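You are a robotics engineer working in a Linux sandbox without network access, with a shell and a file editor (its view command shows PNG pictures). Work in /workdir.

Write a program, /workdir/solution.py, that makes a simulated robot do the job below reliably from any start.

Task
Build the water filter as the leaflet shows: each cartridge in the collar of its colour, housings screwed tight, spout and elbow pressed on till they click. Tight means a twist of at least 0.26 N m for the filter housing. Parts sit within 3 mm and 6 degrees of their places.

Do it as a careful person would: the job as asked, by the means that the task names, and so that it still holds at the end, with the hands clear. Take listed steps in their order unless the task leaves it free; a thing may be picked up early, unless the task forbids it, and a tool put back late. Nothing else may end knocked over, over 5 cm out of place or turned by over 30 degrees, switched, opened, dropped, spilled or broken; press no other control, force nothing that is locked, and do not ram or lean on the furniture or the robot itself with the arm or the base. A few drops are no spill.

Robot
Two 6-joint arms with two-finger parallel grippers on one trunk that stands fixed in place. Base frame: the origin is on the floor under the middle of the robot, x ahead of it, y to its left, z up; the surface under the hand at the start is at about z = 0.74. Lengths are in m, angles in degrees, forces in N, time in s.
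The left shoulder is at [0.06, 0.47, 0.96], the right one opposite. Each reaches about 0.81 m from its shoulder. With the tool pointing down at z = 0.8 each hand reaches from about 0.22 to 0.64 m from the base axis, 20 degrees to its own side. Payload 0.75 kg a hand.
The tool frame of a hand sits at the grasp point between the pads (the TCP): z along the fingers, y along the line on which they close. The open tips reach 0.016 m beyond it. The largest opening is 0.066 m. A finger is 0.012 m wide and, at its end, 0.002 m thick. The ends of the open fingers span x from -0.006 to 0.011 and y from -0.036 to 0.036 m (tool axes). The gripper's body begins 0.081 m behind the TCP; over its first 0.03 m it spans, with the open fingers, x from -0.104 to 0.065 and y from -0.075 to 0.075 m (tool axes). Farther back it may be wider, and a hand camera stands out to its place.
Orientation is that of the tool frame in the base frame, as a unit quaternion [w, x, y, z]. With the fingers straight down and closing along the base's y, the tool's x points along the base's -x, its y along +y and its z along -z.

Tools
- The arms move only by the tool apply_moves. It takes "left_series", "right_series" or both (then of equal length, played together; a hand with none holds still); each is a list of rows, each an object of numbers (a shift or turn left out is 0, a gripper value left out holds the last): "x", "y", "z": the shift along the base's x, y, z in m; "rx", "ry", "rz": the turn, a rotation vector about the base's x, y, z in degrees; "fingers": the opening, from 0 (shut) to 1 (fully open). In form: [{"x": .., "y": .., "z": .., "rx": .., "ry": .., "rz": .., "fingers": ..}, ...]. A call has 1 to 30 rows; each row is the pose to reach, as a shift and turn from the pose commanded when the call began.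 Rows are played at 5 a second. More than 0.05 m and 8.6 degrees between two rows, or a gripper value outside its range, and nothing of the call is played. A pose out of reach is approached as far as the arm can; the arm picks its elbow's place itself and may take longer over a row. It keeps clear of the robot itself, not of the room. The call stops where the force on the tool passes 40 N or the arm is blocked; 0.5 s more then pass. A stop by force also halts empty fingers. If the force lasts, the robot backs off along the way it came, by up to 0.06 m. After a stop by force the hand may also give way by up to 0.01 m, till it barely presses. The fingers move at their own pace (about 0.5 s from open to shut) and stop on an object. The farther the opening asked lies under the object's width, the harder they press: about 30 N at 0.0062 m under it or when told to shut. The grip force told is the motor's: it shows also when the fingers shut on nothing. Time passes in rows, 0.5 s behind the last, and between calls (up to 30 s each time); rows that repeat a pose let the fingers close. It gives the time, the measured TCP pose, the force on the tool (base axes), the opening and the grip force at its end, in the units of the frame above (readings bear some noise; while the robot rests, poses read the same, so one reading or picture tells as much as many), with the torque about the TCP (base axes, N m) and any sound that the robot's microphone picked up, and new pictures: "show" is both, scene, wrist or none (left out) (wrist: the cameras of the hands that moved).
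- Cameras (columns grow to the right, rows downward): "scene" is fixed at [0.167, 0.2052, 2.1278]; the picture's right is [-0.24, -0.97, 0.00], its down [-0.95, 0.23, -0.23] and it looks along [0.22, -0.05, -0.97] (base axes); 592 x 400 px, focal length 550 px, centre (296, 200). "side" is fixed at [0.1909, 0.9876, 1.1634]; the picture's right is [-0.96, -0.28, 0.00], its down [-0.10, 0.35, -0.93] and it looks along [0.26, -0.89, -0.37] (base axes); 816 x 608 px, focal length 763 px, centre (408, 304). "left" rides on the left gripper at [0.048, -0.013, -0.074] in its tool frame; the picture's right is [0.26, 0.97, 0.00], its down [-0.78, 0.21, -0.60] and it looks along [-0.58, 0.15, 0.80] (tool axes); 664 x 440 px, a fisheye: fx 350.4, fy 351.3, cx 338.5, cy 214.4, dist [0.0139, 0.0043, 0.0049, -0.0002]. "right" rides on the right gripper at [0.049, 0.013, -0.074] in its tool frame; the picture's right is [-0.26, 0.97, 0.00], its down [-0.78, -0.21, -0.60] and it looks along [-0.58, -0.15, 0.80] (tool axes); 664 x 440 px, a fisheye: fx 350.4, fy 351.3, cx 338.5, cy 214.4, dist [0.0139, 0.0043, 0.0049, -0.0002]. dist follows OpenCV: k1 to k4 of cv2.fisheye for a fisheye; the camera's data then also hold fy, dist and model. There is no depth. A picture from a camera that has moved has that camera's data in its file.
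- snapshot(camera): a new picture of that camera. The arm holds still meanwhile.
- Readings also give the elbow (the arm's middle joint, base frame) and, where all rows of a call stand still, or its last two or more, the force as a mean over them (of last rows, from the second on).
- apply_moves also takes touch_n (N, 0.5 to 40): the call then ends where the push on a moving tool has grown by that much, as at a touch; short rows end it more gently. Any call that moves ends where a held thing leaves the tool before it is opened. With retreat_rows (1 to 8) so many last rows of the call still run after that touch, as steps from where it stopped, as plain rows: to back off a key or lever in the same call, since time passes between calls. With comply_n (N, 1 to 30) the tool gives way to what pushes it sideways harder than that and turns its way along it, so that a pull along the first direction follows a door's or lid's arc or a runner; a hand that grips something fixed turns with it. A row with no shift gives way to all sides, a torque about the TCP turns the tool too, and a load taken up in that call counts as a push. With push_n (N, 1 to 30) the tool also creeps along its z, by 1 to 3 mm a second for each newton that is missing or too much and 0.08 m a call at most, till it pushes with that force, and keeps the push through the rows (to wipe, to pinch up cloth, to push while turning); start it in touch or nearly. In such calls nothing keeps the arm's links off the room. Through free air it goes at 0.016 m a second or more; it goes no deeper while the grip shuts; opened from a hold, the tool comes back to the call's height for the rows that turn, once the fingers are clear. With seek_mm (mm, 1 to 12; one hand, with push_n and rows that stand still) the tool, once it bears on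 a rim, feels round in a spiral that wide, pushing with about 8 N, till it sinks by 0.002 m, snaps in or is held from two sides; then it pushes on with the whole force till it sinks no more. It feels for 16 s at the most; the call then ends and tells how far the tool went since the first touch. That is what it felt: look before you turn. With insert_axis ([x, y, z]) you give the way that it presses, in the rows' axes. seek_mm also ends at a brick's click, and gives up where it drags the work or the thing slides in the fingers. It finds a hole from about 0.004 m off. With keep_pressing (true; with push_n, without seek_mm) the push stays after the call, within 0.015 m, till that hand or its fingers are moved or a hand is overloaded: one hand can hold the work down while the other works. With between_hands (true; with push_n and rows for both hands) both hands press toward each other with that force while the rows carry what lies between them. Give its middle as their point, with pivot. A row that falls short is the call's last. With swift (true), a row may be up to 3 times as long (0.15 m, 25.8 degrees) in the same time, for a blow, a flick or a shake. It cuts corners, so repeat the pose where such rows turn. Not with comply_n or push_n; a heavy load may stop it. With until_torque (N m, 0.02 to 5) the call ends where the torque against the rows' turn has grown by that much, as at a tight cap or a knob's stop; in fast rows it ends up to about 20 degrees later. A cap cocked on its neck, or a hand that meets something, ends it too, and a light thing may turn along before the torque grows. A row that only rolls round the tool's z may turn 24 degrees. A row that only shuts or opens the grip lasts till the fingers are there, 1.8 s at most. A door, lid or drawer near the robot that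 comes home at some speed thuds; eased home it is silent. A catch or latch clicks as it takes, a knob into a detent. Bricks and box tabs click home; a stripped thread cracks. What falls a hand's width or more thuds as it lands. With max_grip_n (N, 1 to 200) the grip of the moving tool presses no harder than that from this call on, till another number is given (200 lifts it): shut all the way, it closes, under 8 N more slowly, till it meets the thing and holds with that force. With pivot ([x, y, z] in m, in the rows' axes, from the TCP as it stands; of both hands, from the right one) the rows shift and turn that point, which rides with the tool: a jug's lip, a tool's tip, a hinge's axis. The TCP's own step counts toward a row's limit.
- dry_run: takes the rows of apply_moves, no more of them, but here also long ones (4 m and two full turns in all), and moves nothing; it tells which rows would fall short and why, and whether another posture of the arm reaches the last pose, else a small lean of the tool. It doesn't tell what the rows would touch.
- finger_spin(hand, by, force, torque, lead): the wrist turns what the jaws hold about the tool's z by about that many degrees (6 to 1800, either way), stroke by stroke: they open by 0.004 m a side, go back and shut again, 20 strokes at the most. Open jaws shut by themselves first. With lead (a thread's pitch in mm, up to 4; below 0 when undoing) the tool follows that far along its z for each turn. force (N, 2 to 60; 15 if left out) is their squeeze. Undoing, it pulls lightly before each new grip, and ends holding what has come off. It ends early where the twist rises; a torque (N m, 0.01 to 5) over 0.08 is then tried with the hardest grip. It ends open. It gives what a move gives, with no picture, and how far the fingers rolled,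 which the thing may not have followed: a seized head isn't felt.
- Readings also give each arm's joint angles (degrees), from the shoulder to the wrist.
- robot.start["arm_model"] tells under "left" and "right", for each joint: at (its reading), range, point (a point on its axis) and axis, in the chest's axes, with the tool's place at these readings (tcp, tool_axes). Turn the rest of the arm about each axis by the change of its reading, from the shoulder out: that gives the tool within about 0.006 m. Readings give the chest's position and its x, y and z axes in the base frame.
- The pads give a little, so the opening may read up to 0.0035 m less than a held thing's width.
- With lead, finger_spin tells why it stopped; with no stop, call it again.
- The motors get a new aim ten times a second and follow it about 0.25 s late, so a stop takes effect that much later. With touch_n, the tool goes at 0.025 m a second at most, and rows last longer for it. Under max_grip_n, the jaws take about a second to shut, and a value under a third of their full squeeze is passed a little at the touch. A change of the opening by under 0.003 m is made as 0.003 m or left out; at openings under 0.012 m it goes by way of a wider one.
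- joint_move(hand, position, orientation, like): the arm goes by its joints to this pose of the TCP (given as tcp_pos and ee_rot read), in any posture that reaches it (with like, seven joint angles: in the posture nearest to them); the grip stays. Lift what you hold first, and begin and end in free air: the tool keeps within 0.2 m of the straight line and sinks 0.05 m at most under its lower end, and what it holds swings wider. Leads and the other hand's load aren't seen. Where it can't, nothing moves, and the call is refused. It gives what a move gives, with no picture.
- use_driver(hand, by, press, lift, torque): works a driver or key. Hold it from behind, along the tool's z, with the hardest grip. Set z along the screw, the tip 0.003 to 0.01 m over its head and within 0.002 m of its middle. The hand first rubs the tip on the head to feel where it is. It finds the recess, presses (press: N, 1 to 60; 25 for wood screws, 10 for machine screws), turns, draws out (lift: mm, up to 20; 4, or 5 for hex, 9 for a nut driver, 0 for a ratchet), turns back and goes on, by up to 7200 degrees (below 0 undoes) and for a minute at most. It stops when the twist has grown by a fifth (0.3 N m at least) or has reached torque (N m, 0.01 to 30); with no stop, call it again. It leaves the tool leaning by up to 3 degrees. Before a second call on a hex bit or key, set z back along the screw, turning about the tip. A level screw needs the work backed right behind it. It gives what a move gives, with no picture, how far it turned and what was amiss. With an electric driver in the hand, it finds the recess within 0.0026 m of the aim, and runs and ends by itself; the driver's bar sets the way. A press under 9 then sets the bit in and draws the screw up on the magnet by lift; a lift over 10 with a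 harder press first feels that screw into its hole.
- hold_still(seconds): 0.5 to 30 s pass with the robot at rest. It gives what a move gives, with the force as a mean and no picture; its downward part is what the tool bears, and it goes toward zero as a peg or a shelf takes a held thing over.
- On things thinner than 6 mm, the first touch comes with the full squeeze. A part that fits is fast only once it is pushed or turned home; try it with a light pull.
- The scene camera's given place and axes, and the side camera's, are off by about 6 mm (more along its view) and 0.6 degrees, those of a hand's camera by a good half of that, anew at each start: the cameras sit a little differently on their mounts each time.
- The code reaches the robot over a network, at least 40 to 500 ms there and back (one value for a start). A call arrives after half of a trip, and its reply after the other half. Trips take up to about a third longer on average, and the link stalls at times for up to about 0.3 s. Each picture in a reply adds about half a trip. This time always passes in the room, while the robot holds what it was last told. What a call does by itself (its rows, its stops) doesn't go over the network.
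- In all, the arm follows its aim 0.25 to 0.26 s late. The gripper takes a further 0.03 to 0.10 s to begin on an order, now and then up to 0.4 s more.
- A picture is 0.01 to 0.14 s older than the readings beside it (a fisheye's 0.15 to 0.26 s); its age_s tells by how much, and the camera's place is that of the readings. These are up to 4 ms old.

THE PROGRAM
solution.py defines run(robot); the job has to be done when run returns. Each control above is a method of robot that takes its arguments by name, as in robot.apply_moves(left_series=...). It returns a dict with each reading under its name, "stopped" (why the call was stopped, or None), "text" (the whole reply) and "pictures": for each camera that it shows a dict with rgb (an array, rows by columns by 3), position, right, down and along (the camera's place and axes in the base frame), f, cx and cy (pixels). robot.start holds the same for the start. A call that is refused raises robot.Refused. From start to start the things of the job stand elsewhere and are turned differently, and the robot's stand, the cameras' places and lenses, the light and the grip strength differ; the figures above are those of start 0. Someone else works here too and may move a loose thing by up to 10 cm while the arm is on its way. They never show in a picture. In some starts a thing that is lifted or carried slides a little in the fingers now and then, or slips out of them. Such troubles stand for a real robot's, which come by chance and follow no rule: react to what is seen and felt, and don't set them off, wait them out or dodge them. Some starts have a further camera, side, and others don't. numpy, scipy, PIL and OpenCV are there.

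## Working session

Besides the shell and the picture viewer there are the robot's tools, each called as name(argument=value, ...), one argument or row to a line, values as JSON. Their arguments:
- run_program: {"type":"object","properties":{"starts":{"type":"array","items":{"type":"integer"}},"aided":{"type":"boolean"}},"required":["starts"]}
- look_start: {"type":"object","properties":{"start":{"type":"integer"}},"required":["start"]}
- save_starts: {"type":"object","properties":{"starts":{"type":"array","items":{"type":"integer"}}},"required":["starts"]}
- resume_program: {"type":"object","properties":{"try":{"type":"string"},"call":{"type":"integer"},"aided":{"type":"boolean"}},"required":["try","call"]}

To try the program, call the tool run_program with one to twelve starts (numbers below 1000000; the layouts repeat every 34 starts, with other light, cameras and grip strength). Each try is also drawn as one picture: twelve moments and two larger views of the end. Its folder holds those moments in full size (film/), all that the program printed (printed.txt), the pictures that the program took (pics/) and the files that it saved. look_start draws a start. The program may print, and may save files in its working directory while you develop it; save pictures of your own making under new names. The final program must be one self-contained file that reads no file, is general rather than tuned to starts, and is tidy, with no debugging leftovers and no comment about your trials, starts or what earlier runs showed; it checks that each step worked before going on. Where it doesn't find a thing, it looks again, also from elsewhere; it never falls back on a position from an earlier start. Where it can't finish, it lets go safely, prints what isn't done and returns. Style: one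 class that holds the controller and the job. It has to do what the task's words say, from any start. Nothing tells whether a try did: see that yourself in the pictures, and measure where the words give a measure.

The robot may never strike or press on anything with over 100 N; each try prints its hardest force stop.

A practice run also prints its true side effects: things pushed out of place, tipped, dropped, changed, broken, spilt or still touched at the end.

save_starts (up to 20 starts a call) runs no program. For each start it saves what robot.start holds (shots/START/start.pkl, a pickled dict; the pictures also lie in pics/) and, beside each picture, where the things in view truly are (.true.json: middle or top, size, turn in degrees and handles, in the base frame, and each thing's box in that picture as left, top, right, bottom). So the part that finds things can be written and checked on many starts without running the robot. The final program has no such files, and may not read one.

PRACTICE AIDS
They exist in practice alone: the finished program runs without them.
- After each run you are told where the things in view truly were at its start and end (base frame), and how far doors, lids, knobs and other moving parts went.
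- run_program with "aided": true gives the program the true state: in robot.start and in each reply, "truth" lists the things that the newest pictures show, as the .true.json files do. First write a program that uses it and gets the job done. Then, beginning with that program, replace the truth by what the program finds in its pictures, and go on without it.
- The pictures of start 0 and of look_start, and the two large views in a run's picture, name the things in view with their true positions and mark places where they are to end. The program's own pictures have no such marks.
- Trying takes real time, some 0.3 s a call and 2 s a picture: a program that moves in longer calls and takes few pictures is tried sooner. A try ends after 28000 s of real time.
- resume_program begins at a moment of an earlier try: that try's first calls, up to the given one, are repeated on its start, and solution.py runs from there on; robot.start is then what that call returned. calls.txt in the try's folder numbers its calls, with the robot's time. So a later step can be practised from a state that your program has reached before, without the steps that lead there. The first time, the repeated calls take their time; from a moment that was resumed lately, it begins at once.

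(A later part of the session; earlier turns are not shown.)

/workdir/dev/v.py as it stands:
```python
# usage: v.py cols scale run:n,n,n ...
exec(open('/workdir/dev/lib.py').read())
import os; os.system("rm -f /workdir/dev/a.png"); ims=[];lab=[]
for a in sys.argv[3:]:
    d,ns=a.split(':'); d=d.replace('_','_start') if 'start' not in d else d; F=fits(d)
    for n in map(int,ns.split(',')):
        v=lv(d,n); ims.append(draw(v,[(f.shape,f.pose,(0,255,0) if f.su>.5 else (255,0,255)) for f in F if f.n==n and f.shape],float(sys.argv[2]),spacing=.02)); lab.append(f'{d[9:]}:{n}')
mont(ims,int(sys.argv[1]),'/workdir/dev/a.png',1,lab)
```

```bash
cd /workdir && awk '/TAKE spout/{f=1} f' runs/030_start4/log.txt | grep -E "^(F [0-9]+ spout|go|TAKE|S )" | cut -c1-62 | head -56 | paste - - ; python3 dev/v.py 2 1 030_4:$(awk '/TAKE spout/{f=1} f' runs/030_start4/log.txt | grep -E "^F [0-9]+ spout" | awk 'NR==1||NR==2||NR==12||NR==14{print $2}' | xargs | tr ' ' ,)
```

```text
TAKE spout right slot 0.143 tilt -16 z21 [40. 54. -14. -19. 54	S 51 spout 0.51 [465. -225.] 0.0s
F 51 spout 0.46 [-0.1 0.6 -0.2 -0. -0. 1.4]	go 6 [-0.8 0.9 0.5 0.2 -0.2 0.2]
F 62 spout 0.55 [-0. 0. 0.1 -0.1 -0.7 0.2]	go 7 [0.6 0.1 0.9 0. -0.1 -0.2]
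F 72 spout 0.68 [0.4 -0.1 -0.4 0.1 -0.3 -0.7]	go 11 [-0.8 0. -0.9 -0.1 -0.2 -0.3]
F 87 spout 0.64 [-0.4 0.1 -0.1 0.8 0.6 -0.1]	S 87 BASE 0.21 [484. 9.] 16.5s
go 12 [-0.5 1.2 2. 0.2 -0.9 -0.4]	F 102 spout 0.67 [0.1 0. -0.2 0.1 -1.3 0.1]
S 102 BASE 0.23 [492. 9.] 13.2s	go 12 [-1. 0.1 -1.3 -0.1 -0.2 -0.2]
F 118 spout 0.68 [0.6 0. -0.1 -0.2 0. -0.1]	S 118 BASE 0.24 [506. 7.] 15.2s
go 12 [-1.8 0.6 -1.8 -0.2 -0.9 -1. ]	F 134 spout 0.66 [0.3 0. -0.2 -0.3 0.3 0.2]
S 134 BASE 0.24 [494. 9.] 14.9s	go 12 [1.3 -0.4 0.8 0. -0.2 0.1]
F 149 spout 0.53 [0.4 -0.4 0.3 0.1 1. -0.6]	S 149 BASE 0.22 [498. 9.] 15.0s
go 12 [2.2 1.4 3.1 0.1 -1.3 0. ]	F 164 spout 0.56 [1.1 0.2 0.5 -0.1 1.2 -0.4]
go 2 [-0. 0.4 -0.2 0.2 -0.1 0.1]	F 169 spout 0.70 [1. -0.7 -0.2 -0. -0.5 -1.3]
S 169 BASE 0.02 [399. 3.] 3.4s	TAKE spout right slot 0.143 tilt -28 z21 [51. 58. -18. -4. 78.
S 175 spout 0.45 [308. -193.] 0.0s	F 175 spout 0.68 [-1. -0.7 0. -0. 0. -1.3]
go 2 [-0. 0.6 0.1 0.3 0.1 0.1]	F 181 spout 0.98 [0. 0.2 -0.3 -0.1 1.8 0.2]
go 6 [-0.2 -0.5 -1.1 0.1 0. 0.1]	F 190 spout 0.77 [-0.7 0.3 -0.2 0.4 1.3 -0.9]
go 6 [0.3 0.3 -0.3 0.1 0.1 -0.2]	F 200 spout 0.75 [-0.2 0.1 0. 0.2 1.4 -0.4]
go 12 [-1.4 1.2 -0.7 0.1 0.1 0.1]	F 215 spout 0.89 [0.4 -0. -0.2 -0. 1.5 0.1]
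go 6 [0.6 -0.1 0.4 0.2 0.1 -0. ]	F 224 spout 0.94 [0.2 -0. 0. -0.1 2. 0.2]
go 12 [1.4 -0.7 -1.1 -0.3 -1. -0.4]	F 239 spout 0.89 [0.1 0. 0. -0. 1.7 0.1]
go 6 [0.5 -0.2 -0.5 -0.1 -0. -0.1]	F 248 spout 0.86 [0.1 0. -0. -0. 0.6 0.2]
S 248 BASE 0.25 [521. 4.] 16.7s	go 6 [0.5 -0.2 -0.9 -0.1 -0.1 -0.3]
S 261 spout 0.34 [441. -37.] 0.6s	F 261 spout 0.58 [0.5 -0.2 0.3 -0.2 1.2 -2.5]
TAKE spout right slot 0.143 tilt 46 z75 [34. 67. -49. 46. 81. 	go 2 [-0.3 0.4 -0.1 -0. -0.2 0.1]
S 272 spout 0.33 [437. -37.] 0.6s	F 272 spout 0.64 [-0.4 0.1 -0.6 0.2 -0.5 3.2]
TAKE spout right slot 0.143 tilt -45 z105 [34. 53. -28. 50. 63	go 2 [0.2 -0.4 0.2 -0.3 -0.1 0.2]
S 289 spout 0.25 [437. -37.] 0.6s	F 289 spout 0.69 [0. -0.3 -0.3 -0.3 0.4 -0.8]
```

View /workdir/dev/a.png

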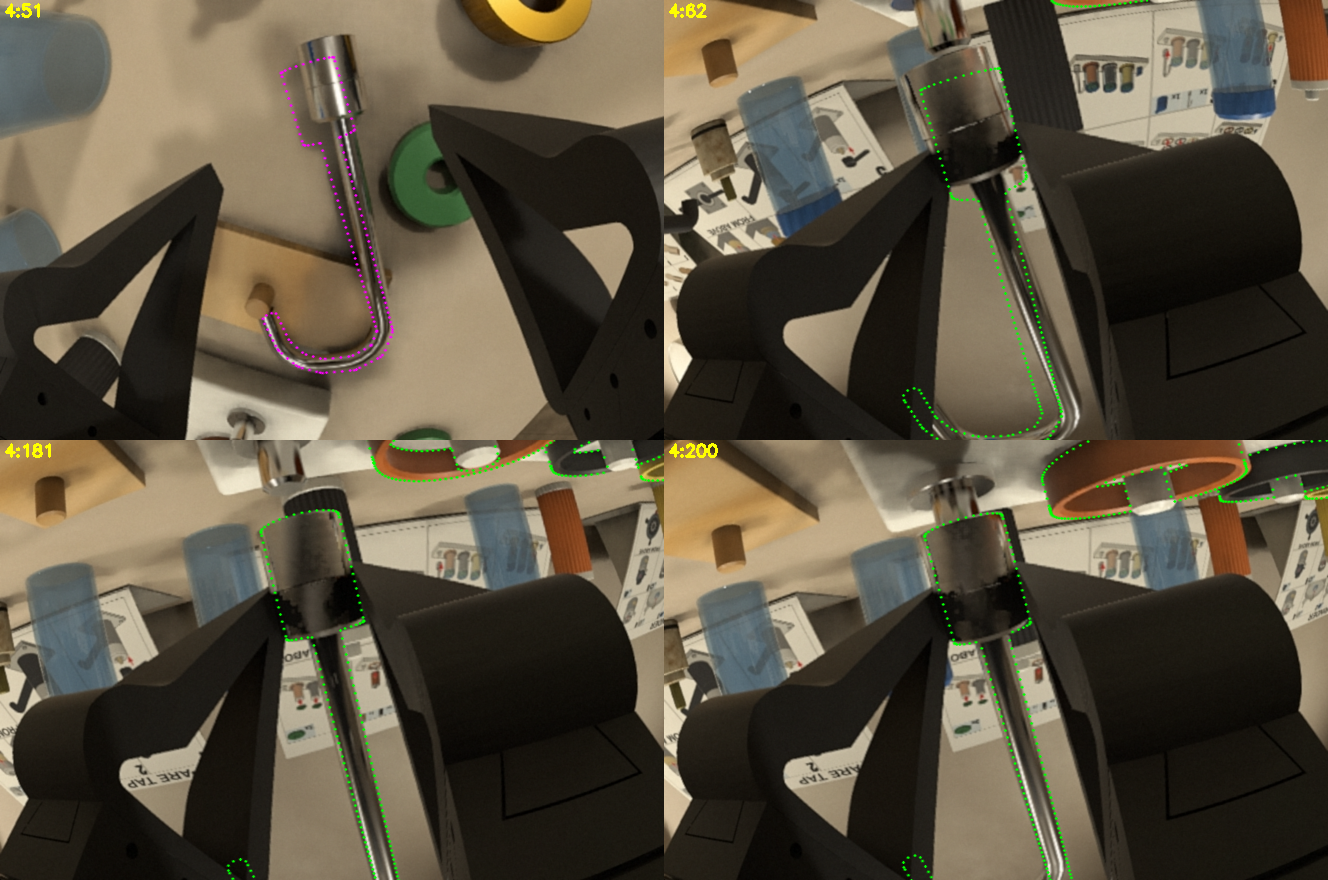

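```bash
cd /workdir; ls; wc src/*; cat dev/b.sh; cat src/a_geom.py src/b_shapes.py
```

```text
__pycache__
dev
old
pics
runs
shots
solution.py
src
start0
  173   838  6250 src/a_geom.py
   36   392  2712 src/b_shapes.py
  258  1840 14316 src/c_vision.py
  127   859  5863 src/d_arm.py
   65   544  3851 src/dd_parts.py
  743  4621 40443 src/e_ctrl.py
 1402  9094 73435 total
#!/bin/bash
cd /workdir; cat src/*.py dev/proxy.py "$@" > solution.py; python3 -m py_compile solution.py
import itertools
import re
from types import SimpleNamespace

import cv2
import numpy as np
from scipy.ndimage import maximum_filter
from scipy.optimize import least_squares, linear_sum_assignment, nnls
from scipy.spatial.transform import Rotation

DEG = np.pi / 180
MM = 0.001
UNITS = np.array([MM] * 3 + [DEG] * 3)
X, Y, Z = np.eye(3)

TABLE = 0.74
BENCH = np.array([0.49, 0.1, TABLE])        # middle of the part of the table that the hands reach
BENCH_REACH = np.array([0.3, 0.52])


# ---------------------------------------------------------------- geometry

def rot(vector):
    """Rotation matrix of a rotation vector in radians."""
    return cv2.Rodrigues(np.asarray(vector, float))[0]


def rotvec(matrix):
    return Rotation.from_matrix(matrix).as_rotvec()


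def frame(position=(0, 0, 0), axes=np.eye(3)):
    pose = np.eye(4)
    pose[:3, :3], pose[:3, 3] = axes, position
    return pose


def inv(pose):
    return frame(-pose[:3, :3].T @ pose[:3, 3], pose[:3, :3].T)


def apply(pose, points):
    return np.asarray(points) @ pose[:3, :3].T + pose[:3, 3]


def apply_each(poses, points):
    return points @ poses[:, :3, :3].transpose(0, 2, 1) + poses[:, None, :3, 3]


def moved(pose, shift=(0, 0, 0), turn=(0, 0, 0), about=None):
    """The pose turned about a point (its own origin if none is given), then shifted."""
    about = pose[:3, 3] if about is None else about
    axes = rot(turn)
    return frame(about + axes @ (pose[:3, 3] - about) + shift, axes @ pose[:3, :3])


def gap(start, end):
    """Shift and rotation vector that lead from one pose to another."""
    return np.r_[end[:3, 3] - start[:3, 3], rotvec(end[:3, :3] @ start[:3, :3].T)]


def norm(vector):
    return np.linalg.norm(vector, axis=-1)


def unit(vector):
    return vector / (norm(vector)[..., None] + 1e-12)


def wrap(angle):
    return (angle + np.pi) % (2 * np.pi) - np.pi


def heading(vector):
    return np.arctan2(vector[1], vector[0])


def level(angle):
    """Horizontal unit vector with this heading."""
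    return np.stack([np.cos(angle), np.sin(angle), 0 * angle], -1)


def swing(start, end):
    """Smallest rotation vector that turns one direction into another."""
    axis = np.cross(start, end)
    return unit(axis) * np.arctan2(norm(axis), start @ end)


def spins(angles):
    """Poses turned by these angles round the vertical."""
    return np.array([frame(axes=rot(angle * Z)) for angle in angles])


def turns(count):
    return spins(np.arange(count) * 2 * np.pi / count)


def ramp(value, zero, one):
    return np.clip((value - zero) / (one - zero), 0, 1)


def tube(colour, start, end, radius, bore=0.0):
    """A solid or hollow cylinder of one colour, given in millimetres. A shape is a list of these."""
    start, end = np.array(start) * MM, np.array(end) * MM
    pose = frame(start, rot(swing(Z, unit(end - start + 1e-9 * X))))
    return SimpleNamespace(colour=colour, radius=radius * MM, bore=bore * MM, length=norm(end - start),
                           pose=pose, into=inv(pose), ends=np.array([start, end]))


def upright(colour, bottom, top, radius, bore=0.0, x=0.0):
    return tube(colour, (x, 0, bottom), (x, 0, top), radius, bore)


def placed(shape, pose):
    """A shape taken to a pose."""
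    return [tube(piece.colour, *apply(pose, piece.ends) / MM, piece.radius / MM, piece.bore / MM) for piece in shape]


def ray_hits(piece, eye, rays):
    """Distance along each ray to a tube, infinite where it is missed."""
    eye, rays = apply(piece.into, eye), rays @ piece.pose[:3, :3] + 1e-12
    ends = np.sort([-eye[2] / rays[:, 2], (piece.length - eye[2]) / rays[:, 2]], 0)
    flat = rays[:, 0] ** 2 + rays[:, 1] ** 2
    middle = -(rays[:, :2] @ eye[:2]) / flat
    miss = eye[:2] @ eye[:2] - middle ** 2 * flat
    outer, inner = (np.sqrt(np.maximum(r ** 2 - miss, 0) / flat) for r in (piece.radius, piece.bore))
    near = np.maximum(ends[0], middle - outer)
    near = np.where(abs(near - middle) < inner, middle + inner, near)
    return np.where((near < np.minimum(ends[1], middle + outer)) & (near > 0), near, np.inf)


def rims(piece, eye, spacing):
    """Points and tangents of every line that may bound a tube as seen from the eye."""
    eye = apply(piece.into, eye)
    step = spacing * norm(eye - Z * piece.length / 2)
    points, tangents = [], []
    for radius, z in itertools.product({piece.radius, piece.bore} - {0}, (0, piece.length)):
        angles = np.linspace(0, 2 * np.pi, int(np.clip(6.3 * radius / step, 8, 120)), endpoint=False)
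        points.append(radius * level(angles) + z * Z)
        tangents.append(level(angles + np.pi / 2))
    if norm(eye[:2]) > piece.radius:
        count = int(np.clip(piece.length / step, 1, 60))
        heights = (np.arange(count)[:, None] + 0.5) / count * piece.length
        for side in (-1, 1):
            angle = heading(eye) + side * np.arccos(piece.radius / norm(eye[:2]))
            points.append(piece.radius * level(angle) + heights * Z)
            tangents.append(np.tile(Z, (count, 1)))
    return apply(piece.pose, np.vstack(points)), np.vstack(tangents) @ piece.pose[:3, :3].T


def distance(shape, pose, points):
    """Distance from points to a shape, negative inside it."""
    points, least = apply(inv(pose), points), np.inf
    for piece in shape:
        local = apply(piece.into, points)
        out = norm(local[..., :2])
        aside = np.maximum(out - piece.radius, piece.bore - out if piece.bore else -1)
        beyond = abs(local[..., 2] - piece.length / 2) - piece.length / 2
        least = np.minimum(least, np.hypot(aside.clip(0), beyond.clip(0)) + np.maximum(aside, beyond).clip(max=0))
    return least


def skin(shape, spacing=0.02):
    """Points all over a shape."""
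    circle = level(np.arange(12) * 30 * DEG)
    return np.vstack([apply(piece.pose, piece.radius * circle + z * Z) for piece in shape
                      for z in np.linspace(0, piece.length, int(piece.length / spacing) + 2)])


def grid(centre, reach, step):
    """Level grid of points round a centre; the reach is one length, or one each for x and y."""
    xs, ys = (np.arange(-round(r / step), round(r / step) + 1) * step for r in np.broadcast_to(reach, 2))
    return centre + xs[:, None, None] * X + ys[:, None] * Y


# ---------------------------------------------------------------- the parts

COLLARS = {"yellow": -0.082, "black": 0.0, "orange": 0.082}     # along the base, inlet to outlet
STUB = 0.143                                                    # inlet and outlet, from the base's middle
DECK = 0.026                                                    # top of the base's slab

BASE = [upright(colour, *size, x=x / MM) for colour, x in (("blue", -STUB), ("plain", STUB))
        for size in ((26, 29.5, 12), (29.5, 44.5, 6))] + [
    piece for colour, x in COLLARS.items() for piece in (
        upright(colour, 26, 36, 33.05, 28.4, x / MM), upright(colour, 36, 37.4, 33.05, 31.4, x / MM),
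        upright("plain", 26, 44, 7, x=x / MM))]
SLAB = [tube("white", (-165, side * y, 26 - radius), (165, side * y, 26 - radius), radius)
        for side in (1, -1) for y, radius in ((11, 13), (33, 13), (43, 3))]
SEAL = [upright("red", 1, 5, 28.05, 21.7)]
RING = [upright("green", 1.6, 10.4, 22.6, 7.4), upright("green", 0, 12, 21.1, 8.7)]
HOUSING = [upright("glass", 0, 94.5, 27.8), upright("blue", 94.5, 112.5, 28.3), upright("blue", 112, 117, 25.3)]
ELBOW = [upright("blue", 0, 29.8, 11.4), tube("blue", (0, 0, 21), (0, 26.3, 21), 4.5)]
CARTRIDGES = {colour: [upright("plain", 0, 8, 20.5), upright(colour, 8, 92, 20.2), upright("grey", 92, 99.5, 20.5),
                       upright("white", 99.5, 99.51, 20.5), upright("white", 99.51, 111, 6.5)] for colour in COLLARS}
NECK = [(0, 0, 30), (0, 0, 132), (0, -7, 145), (0, -22, 151.5), (0, -40, 150), (0, -50.5, 143), (0, -56, 130),
        (0, -56, 110)]
SPOUT = [upright("chrome", 0, 30, 10.8)] + [tube("chrome", a, b, 4) for a, b in zip(NECK, NECK[1:])]

# Straight edges of one finger in the tool frame, for a shut gripper, and its two convex pieces.
FINGER_EDGES = MM * np.array([[(9.1, 2.9, 15.3), (16.4, 17.7, -20.2)], [(0.6, -0.1, 16), (7.4, 0, 16)],
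                              [(-20.4, 5.35, -38.7), (-1.5, 0.1, 14.2)]])
FINGER_PIECES = MM * np.array([
    [(9, 0, 16), (9, 2.5, 16), (-1, 0, 16), (-1, 2.5, 16), (21, 5, -42), (21, 27, -42), (-23, 6, -45), (-23, 28, -45)],
    [(28, 5, -42), (28, 29, -42), (30, 6, -62), (30, 36, -62), (-23, 6, -45), (-23, 29, -45), (-25, 6, -70), (-25, 40, -70)]])
PAD = MM * np.array([4, 0, 9])                                  # where the fingers bear on a part
HAND_BODY = MM * np.array([*itertools.product((-30, 0, 30), range(-75, 76, 25), (-78, -110)),
                           *itertools.product((48, 67), (-28, 0, 28), (-70, -100)),
                           *itertools.product((-112, -90, -60), (-25, 0, 25), (-80, -115)),
                           *itertools.product((-45, 0, 45), (-40, 0, 40), (-150, -200))])
```

```bash
cd /workdir; cat src/c_vision.py
```

```text
# ---------------------------------------------------------------- seeing

HUES = {"red": (32, 0.76), "orange": (56, 0.9), "yellow": (80, 0.75), "green": (164, 0.45)}   # hue, strength
PALE = ("white", "grey", "glass", "chrome", "plain", "nothing")


def camera_pose(picture):
    axes = np.column_stack([picture["right"], picture["down"], picture["along"]])
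    return frame(picture["position"], Rotation.from_matrix(axes).as_matrix())


def make_view(picture, pose, table_colour=None):
    """A picture with its camera's pose; colours are reckoned against that of the table."""
    raw = picture["rgb"].astype(np.float32)
    smooth = cv2.GaussianBlur(raw, (0, 0), 0.7)
    view = SimpleNamespace(picture=picture, pose=pose, maps={}, table_colour=table_colour,
                           light=cv2.GaussianBlur((raw / 255) ** 2.2 * 255, (0, 0), 0.7),
                           open=np.pad(np.ones(np.subtract(raw.shape[:2], 6), np.float32), 3))
    if table_colour is None:
        pixels = sample(smooth, project(view, grid(BENCH, BENCH_REACH * 0.8, 0.01))).reshape(-1, 3)
        bright = pixels.mean(1)
        view.table_colour = np.median(pixels[bright >= 0.6 * np.percentile(bright, 90)], 0)
    view.log = np.log((smooth + 10) / (view.table_colour + 10))
    red, green, blue = np.moveaxis(view.log + np.float32([0.07, 0, -0.09]), 2, 0)
    view.chroma = np.dstack([red - green, (red + green) / 2 - blue])
    return view


def likeness(view, colour):
    """Map from 0 to 1 of how much each pixel looks like a material."""
    if colour not in view.maps:
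        strength, bright = norm(view.chroma), np.exp(view.log.max(2))
        hue = np.arctan2(view.chroma[..., 1], view.chroma[..., 0])
        if colour in HUES:
            wanted, full = HUES[colour]
            width = (20 if colour == "green" else 9) * DEG
            found = ramp(abs(wrap(hue - wanted * DEG)), 2 * width, width) * ramp(strength / full, 0.27, 0.78)
        elif colour == "blue":
            found = ramp(abs(wrap(hue - 236 * DEG)), 40 * DEG, 20 * DEG) * ramp(strength, 0.22, 0.62)
            found = (found + likeness(view, "glass")) / 2
        elif colour == "glass":
            found = ramp(view.chroma @ level(236 * DEG)[:2], -0.1, 0.12)
        elif colour == "black":
            found = ramp(bright, 0.75, 0.4) * ramp(strength, 0.45, 0.3)
        elif colour == "white":
            found = ramp(bright, 0.6, 1.0) * ramp(strength, 0.4, 0.2) * (
                ramp(strength, 0.14, 0.05) + ramp(view.log.mean(2), 0, 0.3)) / 2
        elif colour == "table":
            plain = (norm(cv2.blur(view.chroma, (3, 3)) - [0.07, 0.125]) < 0.085) & (roughness(view) < 0.07)
            found = cv2.erode(np.uint8(plain & (bright > 0.45)), np.ones((3, 3)))
        else:
            warmth = (400 * view.chroma @ level(60 * DEG)[:2] + 100).clip(0, 255)
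            around = cv2.medianBlur(np.uint8(warmth), 61 if view.picture.get("model") == "fisheye" else 21)
            found = 0.35 * ramp(around - warmth, 4, 32) + 0.65 * ramp(roughness(view), 0.01, 0.09)
            found *= ramp(strength, 0.4, 0.25)
        view.maps[colour] = found.astype(np.float32)
    return view.maps[colour]


def roughness(view):
    """Relative change of brightness from pixel to pixel."""
    return cv2.GaussianBlur(np.hypot(*np.gradient(view.log.mean(2))), (0, 0), 0.8)


def project(view, points):
    lens = view.picture
    x, y, z = np.moveaxis((points - view.pose[:3, 3]) @ view.pose[:3, :3], -1, 0)
    if lens.get("model") == "fisheye":
        aside = np.hypot(x, y) + 1e-12
        angle = np.arctan2(aside, z)
        scale = angle * np.polyval([*lens["dist"][::-1], 1], angle ** 2) / aside
    else:
        scale = 1 / np.maximum(z, 1e-3)
    return np.stack([lens["cx"] + lens["f"] * scale * x, lens["cy"] + lens.get("fy", lens["f"]) * scale * y], -1)


def sample(image, pixels):
    places = pixels.reshape(-1, pixels.shape[-2], 2).astype(np.float32)
    return cv2.remap(image, places, None, cv2.INTER_LINEAR).reshape(pixels.shape[:-1] + image.shape[2:])


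def cover(view, corners):
    """Leave out of account whatever lies behind a convex thing."""
    share = np.linspace(0, 1, 5)[:, None, None, None]
    pixels = project(view, (share * corners + (1 - share) * corners[:, None]).reshape(-1, 3))
    hull = cv2.convexHull(pixels.round().astype(np.int32))
    cv2.fillConvexPoly(view.open, hull, 0)
    cv2.polylines(view.open, [hull], True, 0, 7)


def outline(shape, pose, eye, others=(), spacing=0.012):
    """Visible colour borders of a shape: points and outward normals in its own frame, and colours."""
    eye = apply(inv(pose), eye)
    lines = [rims(piece, eye, spacing) for piece in shape]
    points, tangents = np.vstack([line[0] for line in lines]), np.vstack([line[1] for line in lines])
    colours = np.repeat([piece.colour for piece in shape], [len(line[0]) for line in lines])
    rays, reach = unit(points - eye), norm(points - eye)
    normals = unit(np.cross(rays, tangents))
    beside = (rays + np.array([1e-4, -1e-4, 0.0004, -0.0004])[:, None, None] * normals / reach[:, None]).reshape(-1, 3)
    hits = np.array([ray_hits(piece, eye, beside) for piece in shape] + [np.full(len(beside), 9.0)])
    seen = np.array([piece.colour for piece in shape] + ["nothing"])[hits.argmin(0)].reshape(4, -1)
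    own = seen[:2] == colours
    other = np.where(own[0], seen[1], seen[0])
    colours = np.where(np.isin(colours, PALE) & ~np.isin(other, PALE), other, colours)
    keep = (own[0] != own[1]) & (seen[:2] == seen[2:]).all(0) & (colours != "plain")
    keep &= hits.min(0).reshape(4, -1)[:2].min(0) > reach - 0.004
    for other, other_pose in others:
        into = inv(other_pose) @ pose
        for piece in other:
            near = ray_hits(piece, apply(into, eye), beside[2 * len(rays):] @ into[:3, :3].T)
            keep &= near.reshape(2, -1).min(0) > np.where(colours == piece.colour, 9, reach)
    normals[seen[0] == colours] *= -1
    return points[keep], normals[keep], colours[keep]


def search(view, shape, rests, centre, reach, count=1, margin=0.0025, step=0.002):
    """Slide a shape over the table in each of its resting poses; gives the best few (score, pose)."""
    ends = np.array([apply(rest, piece.ends) for rest in rests for piece in shape]).reshape(-1, 3)
    border = int((norm(ends[:, :2]).max() + max(piece.radius for piece in shape) + margin) / step) + 2
    patch = (0.1 if ends[:, 2].max() > 0.06 else 0.5) * (view.pose[2, 3] - centre[2])
    patches = np.ceil(np.broadcast_to(reach, 2) / patch).astype(int)
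    found = []
    for index in np.ndindex(*patches):
        middle = centre + np.append(((2 * np.array(index) + 1) / patches - 1) * reach, 0)
        spots = grid(middle, reach / patches + border * step, step)
        scores, which = contrast(view, shape, rests, spots, border, margin)
        for _ in range(count):
            i, j = np.unravel_index(scores.argmax(), scores.shape)
            found.append((float(scores[i, j]), moved(rests[which[i, j]], spots[i + border, j + border])))
            cv2.circle(scores, (int(j), int(i)), int(0.03 / step), -1, -1)
    best = []
    for score, pose in sorted(found, key=lambda entry: -entry[0]):
        if all(norm(pose[:3, 3] - other[:3, 3]) > 0.028 for _, other in best):
            best.append((score, pose))
    return best[:count]


def contrast(view, shape, rests, spots, border, margin):
    """How well a shape's colours stand out inside its borders at each spot of a grid, and in which rest."""
    middle, step, eye = spots.mean((0, 1)), spots[1, 0, 0] - spots[0, 0, 0], view.pose[:3, 3]
    rows, columns = np.subtract(spots.shape[:2], 2 * border)
    layers = {}

    def probe(colour, point):
        key = colour, round(point[2] / 0.003)
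        if key not in layers:
            pixels = project(view, spots + key[1] * 0.003 * Z)
            layers[key] = np.array([sample(image, pixels) for image in (likeness(view, colour), view.open)])
        i, j = border + np.round(point[:2] / step).astype(int)
        return layers[key][:, i:i + rows, j:j + columns]

    best, which = np.full((rows, columns), -1, np.float32), np.zeros((rows, columns), int)
    for number, rest in enumerate(rests):
        points, normals, colours = outline(shape, moved(rest, middle), eye, spacing=0.004 / norm(eye - middle))
        total, seen = np.zeros((2, 3, rows, columns), np.float32)
        telling = np.flatnonzero(colours != "grey")
        for count, k in enumerate(telling[np.linspace(0, len(telling) - 1, 72).astype(int)] if len(telling) else ()):
            inner, outer = (probe(colours[k], apply(rest, points[k] + off * normals[k])) for off in (-0.003, margin))
            clear = inner[1] * outer[1]
            total[count // 24] += clear * (inner[0] - 0.7 * outer[0])
            seen[count // 24] += clear
        score = total.sum(0) / np.maximum(seen.sum(0), 45)
        if shape is SPOUT:      # any straight line resembles its riser, so each third has to match
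            score = (score + ((total + 2 * score) / (seen + 2)).min(0)) / 2
        which[score > best] = number
        best = np.maximum(best, score)
    return best, which


def find_edges(view, points, normals, colours, span):
    """Look across each border for its edge: its pixel, its normal, whether in sight and whether found."""
    pixels = project(view, points)
    along = unit(project(view, points + 1e-4 * np.cross(normals, unit(points - view.pose[:3, 3]))) - pixels)
    across = along[:, ::-1] * [-1, 1]
    across *= np.sign(((project(view, points + 1e-4 * normals) - pixels) * across).sum(1))[:, None]
    steps = np.arange(-span - 3, span + 3.1, 0.5)
    lines = pixels[:, None] + steps[:, None] * across[:, None]
    light = sum(sample(view.light, lines + k * along[:, None]) for k in (-1.2, 0, 1.2)) / 3
    slope = norm(light[:, 2:] - light[:, :-2])
    like = np.zeros(lines.shape[:2])
    for colour in set(colours) - set(PALE):
        like[colours == colour] = sample(likeness(view, colour), lines[colours == colour])
    drop = (like[:, :-12] + like[:, 2:-10] - like[:, 10:-2] - like[:, 12:]) / 2
    drop[np.isin(colours, PALE)] = 0.3 * (span <= 5)
    drop *= sample(view.open, lines[:, 6:-6]) > 0.99
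    best = (drop.clip(0, 0.6) * np.sqrt(slope[:, 5:-5]) * (1 - 0.3 * (steps[6:-6] / span) ** 2)).argmax(1)
    each = np.arange(len(best))
    peak = best + 3 + np.array([slope[each, best + k] for k in range(3, 8)]).argmax(0)
    before, top, after = (slope[each, peak + k] for k in (-2, 0, 2))
    offset = steps[peak + 1] + np.clip((before - after) / (before - 2 * top + after - 1e-6) / 2, -1, 1)
    in_sight = sample(view.open, pixels) > 0.99
    return pixels + offset[:, None] * across, across, in_sight, in_sight & (drop[each, best] > 0.2) & (top > 1.5)


def settle(misfit, start, spread, scale):
    """Robust least squares for misfits in pixels, with a prior of this spread about zero."""
    state = np.array(start, float)
    for _ in range(4):
        now = misfit(state)
        slopes = np.array([(misfit(state + step) - now) * 1e5 for step in np.eye(len(state)) * 1e-5]).T
        weights = 1 / (1 + (now / scale) ** 2) * 40 / max(len(now), 60)
        state -= np.linalg.solve(slopes.T * weights @ slopes + np.diag(1 / spread ** 2),
                                 slopes.T * weights @ now + state / spread ** 2)
    return state


def fit(views, shape, pose, spread, others=(), about=None, spans=(10, 5, 2.5)):
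    """Fit a shape's borders to the edges in some views; gives the pose and the share of border that agrees.

    The spread tells how far the pose may be off, in the frame "about": three lengths in millimetres and
    three angles in degrees.
    """
    about = frame(pose[:3, 3]) if about is None else about
    spread, state = np.multiply(spread, UNITS) + 1e-7, np.zeros(6)
    if shape is SPOUT:      # chrome mirrors what is round it, so its edges count for less
        spread, spans = spread / 3, (5, 5, 5, 2.5)

    def changed(change):
        return about @ frame(change[:3], rot(change[3:])) @ inv(about) @ pose

    def misfit(change):
        return np.concatenate([((project(view, apply(changed(change), points)) - pixels) * across).sum(1)
                               for view, points, pixels, across in marks])

    for span in spans:
        marks, in_sight, now = [], 0, changed(state)
        for view in views:
            points, normals, colours = outline(shape, now, view.pose[:3, 3], others)
            if len(points):
                pixels, across, seen, good = find_edges(view, apply(now, points), normals @ now[:3, :3].T, colours, span)
                marks.append((view, points[good], pixels[good], across[good]))
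                in_sight += seen.sum()
        if sum(len(mark[1]) for mark in marks) < 8:
            return pose, 0.0
        state = settle(misfit, state, spread, span / 4)
    away = np.concatenate([norm(apply(pose, points) - view.pose[:3, 3]) for view, points, _, _ in marks])
    return changed(state), (abs(misfit(state)) < np.hypot(1.2, 0.2 / away)).sum() / max(in_sight, 25)


def find_fingers(picture, mount, opening, table_colour):
    """Where the tool's origin lies in the frame of its own camera, told from the edges of the fingers."""
    view = make_view(picture, mount, table_colour)
    edges = np.vstack([(FINGER_EDGES + Y * opening / 2) * [1, side, 1] for side in (1, -1)])
    points = np.vstack([np.linspace(start, end, 20) for start, end in edges])
    tangents = np.repeat((edges[:, 1] - edges[:, 0]) * np.sign(edges[:, :1, 1]), 20, 0)
    normals = unit(np.cross(tangents, points - mount[:3, 3]))
    shifts = MM * np.array(list(itertools.product(range(-12, 13), repeat=3)))[:, None]
    dark = cv2.GaussianBlur(likeness(view, "black"), (0, 0), 3)
    inner, outer = (sample(dark, project(view, points + off * normals + shifts)).sum(1) for off in (-MM, MM))
    shift = shifts[(inner - outer).argmax(), 0]
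    for span in (8, 4, 2.5):
        pixels, across, _, good = find_edges(view, points + shift, normals, np.repeat("black", len(points)), span)
        if good.sum() > 30:
            shift = settle(lambda change: ((project(view, points + change) - pixels) * across).sum(1)[good],
                           shift, np.full(3, 10 * MM), span / 4)
    return apply(inv(mount), shift)
```

```bash
cd /workdir; cat src/d_arm.py src/dd_parts.py
```

```text
# ---------------------------------------------------------------- the arms

SIDES = {"left": 1, "right": -1}
UPPER_ARM, FOREARM, HAND = 0.3059, 0.3, 0.1997
STRETCH = 0.597                                         # the farthest that a wrist is taken from its shoulder
ROW_KEYS = ("x", "y", "z", "rx", "ry", "rz")
WIDEST = 0.066
TRUNK_FRONT, TRUNK_TOP = 0.197, 0.92                    # the arms refuse to bring a hand behind and below these
FLANGE = rot(90 * DEG * Y)
BACKED = frame(-0.05 * Z)                               # where a hand waits and looks before it takes hold
# Joints: azimuth, lean of the upper arm, elbow, twist of the forearm, wrist pitch, roll.
JOINT_RANGE = DEG * np.array([[-100, -60, -84, -150, 14, -165], [100, 78, 65, 150, 118, 165]])
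STIFFNESS = np.array([225, 225, 225, 80, 80, 80])       # N m for each radian
# What an arm may be off by: six joint zeros, the place of its shoulder, and the pose of its camera.
ERROR_SPREAD = np.r_[DEG * np.array([1.2, 0.1, 0.1, 2.8, 1.5, 2]), MM * np.array([4.5, 4.5, 1]),
                     UNITS * [3.8, 2, 3.8, 0.35, 0.35, 0.35]]


def shoulder(arm):
    return np.array([0.06, 0.47 * SIDES[arm.hand], 0.96]) + arm.errors[6:9]


def forward(arm, joints):
    """Pose of the tool for these joint angles."""
    azimuth, lean, bend, twist, pitch, roll = joints
    upper = rot(azimuth * Z) @ rot(lean * Y)
    fore = upper @ rot(bend * Y)
    axes = fore @ rot(twist * X) @ rot(pitch * Y) @ rot(roll * X) @ FLANGE
    return frame(shoulder(arm) + UPPER_ARM * upper[:, 2] + FOREARM * fore[:, 0] + HAND * axes[:, 2], axes)


def wrist_of(arm, poses):
    return poses[..., :3, 3] - HAND * poses[..., :3, 2] - shoulder(arm)


def backward(arm, poses):
    """Joint angles, elbow up, for one pose of the tool or for many."""
    wrist = wrist_of(arm, poses)
    span = norm(wrist)
    at_elbow = np.arccos(np.clip((UPPER_ARM ** 2 + FOREARM ** 2 - span ** 2) / (2 * UPPER_ARM * FOREARM), -1, 1))
    at_shoulder = np.arctan2(FOREARM * np.sin(at_elbow), UPPER_ARM - FOREARM * np.cos(at_elbow))
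    azimuth, lean, bend = heading(wrist.T), np.arccos(wrist[..., 2] / span) - at_shoulder, np.pi / 2 - at_elbow
    fore = Rotation.from_euler("ZY", np.stack([azimuth, lean + bend], -1))
    hand = (fore.inv() * Rotation.from_matrix(poses[..., :3, :3] @ FLANGE.T)).as_matrix()
    return np.stack([azimuth, lean, bend, np.arctan2(hand[..., 1, 0], -hand[..., 2, 0]),
                     np.arccos(hand[..., 0, 0].clip(-1, 1)), np.arctan2(hand[..., 0, 1], hand[..., 0, 2])], -1)


def reaches(arm, poses):
    joints = backward(arm, poses)
    return (norm(wrist_of(arm, poses)) <= STRETCH) & ((joints > JOINT_RANGE[0]) & (joints < JOINT_RANGE[1])).all(-1)


def follow(arm, joints, poses):
    """Joint angles that carry on from these through some poses, as far as the joints' ranges allow."""
    path = [joints]
    for pose in poses:
        path.append(np.clip(path[-1] + wrap(backward(arm, pose) - path[-1]), *JOINT_RANGE))
    return path[1:]


def levers(joints):
    """How far the upper arm, the forearm and the hand stick out level, each as a share of its length."""
    _, lean, bend, twist, pitch, _ = joints
    fore = lean + bend
    return np.sin(lean), np.cos(fore), np.cos(fore) * np.cos(pitch) - np.sin(fore) * np.sin(pitch) * np.cos(twist)


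def droop(joints):
    """How far the joints give way under the arm's weight."""
    upper, fore, hand = levers(joints)
    return DEG * np.array([0, upper + 0.36 * fore + 0.14 * hand, 0.74 * fore, 0, 0.23 * hand, 0])


def friction(joints):
    """How far turning joints trail their command."""
    return DEG * np.array([0.21, 0.4 + 0.5 * levers(joints)[0], 0.48, 0.15, 0.12, 0.33])


def give(arm, joints):
    """How far the joints give way for each newton that bears upward on the tool."""
    lever = [(forward(arm, joints + step) - forward(arm, joints))[2, 3] * 1e5 for step in np.eye(6) * 1e-5]
    return lever / STIFFNESS


def camera_mount(arm):
    return moved(arm.mount, arm.errors[9:12], arm.errors[12:])


def pointing(yaw, tilt):
    """Axes of a tool that closes level and leans by the tilt from straight down toward the yaw."""
    return rot(yaw * Z) @ rot((np.pi - tilt) * Y)


def raised(arm, pose, height):
    """The pose lifted to a height, and drawn in toward the shoulder where the arm would be too short."""
    pose = moved(pose, max(height - pose[2, 3], 0) * Z)
    wrist = wrist_of(arm, pose)
    excess = norm(wrist[:2]) - np.sqrt(STRETCH ** 2 - wrist[2] ** 2)
    return moved(pose, -max(excess, 0) * level(heading(wrist)))


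def line(start, end, step=0.03, turn=6 * DEG):
    """Poses along the straight way to the end."""
    way = gap(start, end)
    count = int(max(norm(way[:3]) / step, norm(way[3:]) / turn)) + 1
    return [moved(start, way[:3] * k / count, way[3:] * k / count) for k in range(1, count + 1)]


def finger_points(opening, along=7, across=3):
    """Points on the inner and outer faces of both fingers, in the tool frame."""
    share = np.linspace(0, 1, along)[:, None, None] ** 1.5
    wedge = FINGER_PIECES[0, :4] * (1 - share) + FINGER_PIECES[0, 4:] * share
    finger = np.linspace(wedge[:, :2], wedge[:, 2:], across).reshape(-1, 3)
    finger = np.vstack([finger, FINGER_PIECES[1]]) + Y * opening / 2
    return np.vstack([finger, finger * [1, -1, 1]])


def forearm_points(arm, poses):
    """Points along the underside of the forearm for many poses of the tool."""
    azimuth, lean = backward(arm, poses).T[:2]
    elbow = UPPER_ARM * (np.sin(lean)[:, None] * level(azimuth) + np.cos(lean)[:, None] * Z)
    wrist, aside = wrist_of(arm, poses), level(azimuth + np.pi / 2)
    return shoulder(arm) - 0.05 * Z + np.stack([wrist + share * (elbow - wrist) + off * aside
                                                for share in (0, 0.12, 0.24, 0.36) for off in (-0.025, 0.025)], 1)


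# ---------------------------------------------------------------- the leaflet

TURNS = turns(24)
STUB_YAWS = np.arange(-30, 211, 15) * DEG       # in which a fitting on its stub points clear of the housings
PITCH, STROKE = 0.0025, 260 * DEG
RELAY = 2.0                                     # the cost of laying a part down on its way
ROOM = np.array([grid(BENCH + 0.07 * X + z * Z, (0.34, 0.7), 0.01) for z in np.arange(0.015, 0.26, 0.01)])


def holds(points, tilts, yaws=(0,)):
    """Poses of the tool in a part's frame, with the pads at these points and the tips above the part's foot."""
    poses = []
    for point, tilt, yaw in itertools.product(points, sorted({*tilts, *np.negative(tilts)}), yaws):
        axes = pointing(yaw * DEG, tilt * DEG)
        pose = frame(np.multiply(point, MM) - axes @ PAD, axes)
        poses.append(moved(pose, max(0.4 * MM - apply(pose, FINGER_PIECES[0])[:, 2].min(), 0) * Z))
    return poses


def make_part(name, shape, slot, heights, grips, widths, opening, slack, squeeze=200):
    """All that is known of a part beforehand; lengths are given in millimetres.

    The heights are those of its foot where it first meets the filter, where it is let go and where it ends.
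    The widths bound what the fingers read when they hold it. The slack is the angle, in degrees, by which it may turn as it is gripped.
    """
    entry, release, seat = np.multiply(heights, MM)
    middle = (skin(shape).min(0) + skin(shape).max(0)) / 2
    fitting = abs(slot) == STUB
    standing = [] if shape is SPOUT else list(turns(24 if fitting else 1))
    lying = [turn @ frame(skin(shape)[:, 0].max() * Z, rot(face * 90 * DEG * Y)) @ frame(-middle)
             for face in (1, -1)[:1 + fitting] for turn in turns(24 if standing else 72) if middle[2] > 0.01]
    perched = [frame(z * Z) for z in (0.014, DECK, 0.037) if not lying]
    fingers = np.vstack([finger_points(apart * MM, 25, 9) for apart in (widths[1] + 1, opening)])
    grips = [grip for grip in grips if distance(shape, inv(grip), fingers).min() > 0
             and distance(shape, inv(grip), HAND_BODY).min() > 0.008]
    return SimpleNamespace(
        name=name, shape=shape, slot=slot, entry=entry, release=release, seat=seat, middle=middle, fitting=fitting,
        holds=np.array(grips), widths=np.multiply(widths, MM), opening=opening * MM, slack=slack, squeeze=squeeze,
        rests=standing or lying, any_rests=standing + lying + perched, turns=turns(1) if fitting else TURNS,
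        margin=0.008 if shape is SPOUT else 0.003, pose=None, lost=True, mounted=False, done=False)


def below(part, pose):
    """The place on the table under a part's middle."""
    return np.append(apply(pose, part.middle)[:2], TABLE)


def leaflet():
    """The parts of each step, in the leaflet's order."""
    slots, flat, steep = COLLARS.values(), (0, 12, 24, 32, 39), (0, 12, 24, 35, 45, 55, 65, 75)
    spout_holds = holds([z * Z for z in (21, 46, 75, 105)], (45, 53, 62, 75, 90), range(0, 360, 20))
    return [
        [make_part("seal", SEAL, slot, (39.5, 39.5, 26), holds([(0, 24.9, 0), (0, -24.9, 0)], flat), (2, 9), 24, 6)
         for slot in slots],
        [make_part(colour + " cartridge", CARTRIDGES[colour], slot, (44, 26, 26), holds([(0, 0, 90)], steep), (36, 44), 62, 2)
         for colour, slot in COLLARS.items()],
        [make_part("centring ring", RING, slot, (137, 126, 126), holds([(0, 0, 6)], flat), (41, 49), 60, 5, squeeze=15)
         for slot in slots],
        [make_part("housing", HOUSING, slot, (138, 37, 32), holds([(0, 0, 107)], steep), (51, 59), 66, 0.5)
         for slot in slots],
        [make_part("spout", SPOUT, STUB, (45, 31, 30), spout_holds, (4, 26), 36, 4),
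         make_part("elbow", ELBOW, -STUB, (45, 31, 30),
                   holds([(0, 0, 20)], (0, 20, 35, 43, 50), range(6, 360, 12)), (18, 26), 38, 4)]]
```

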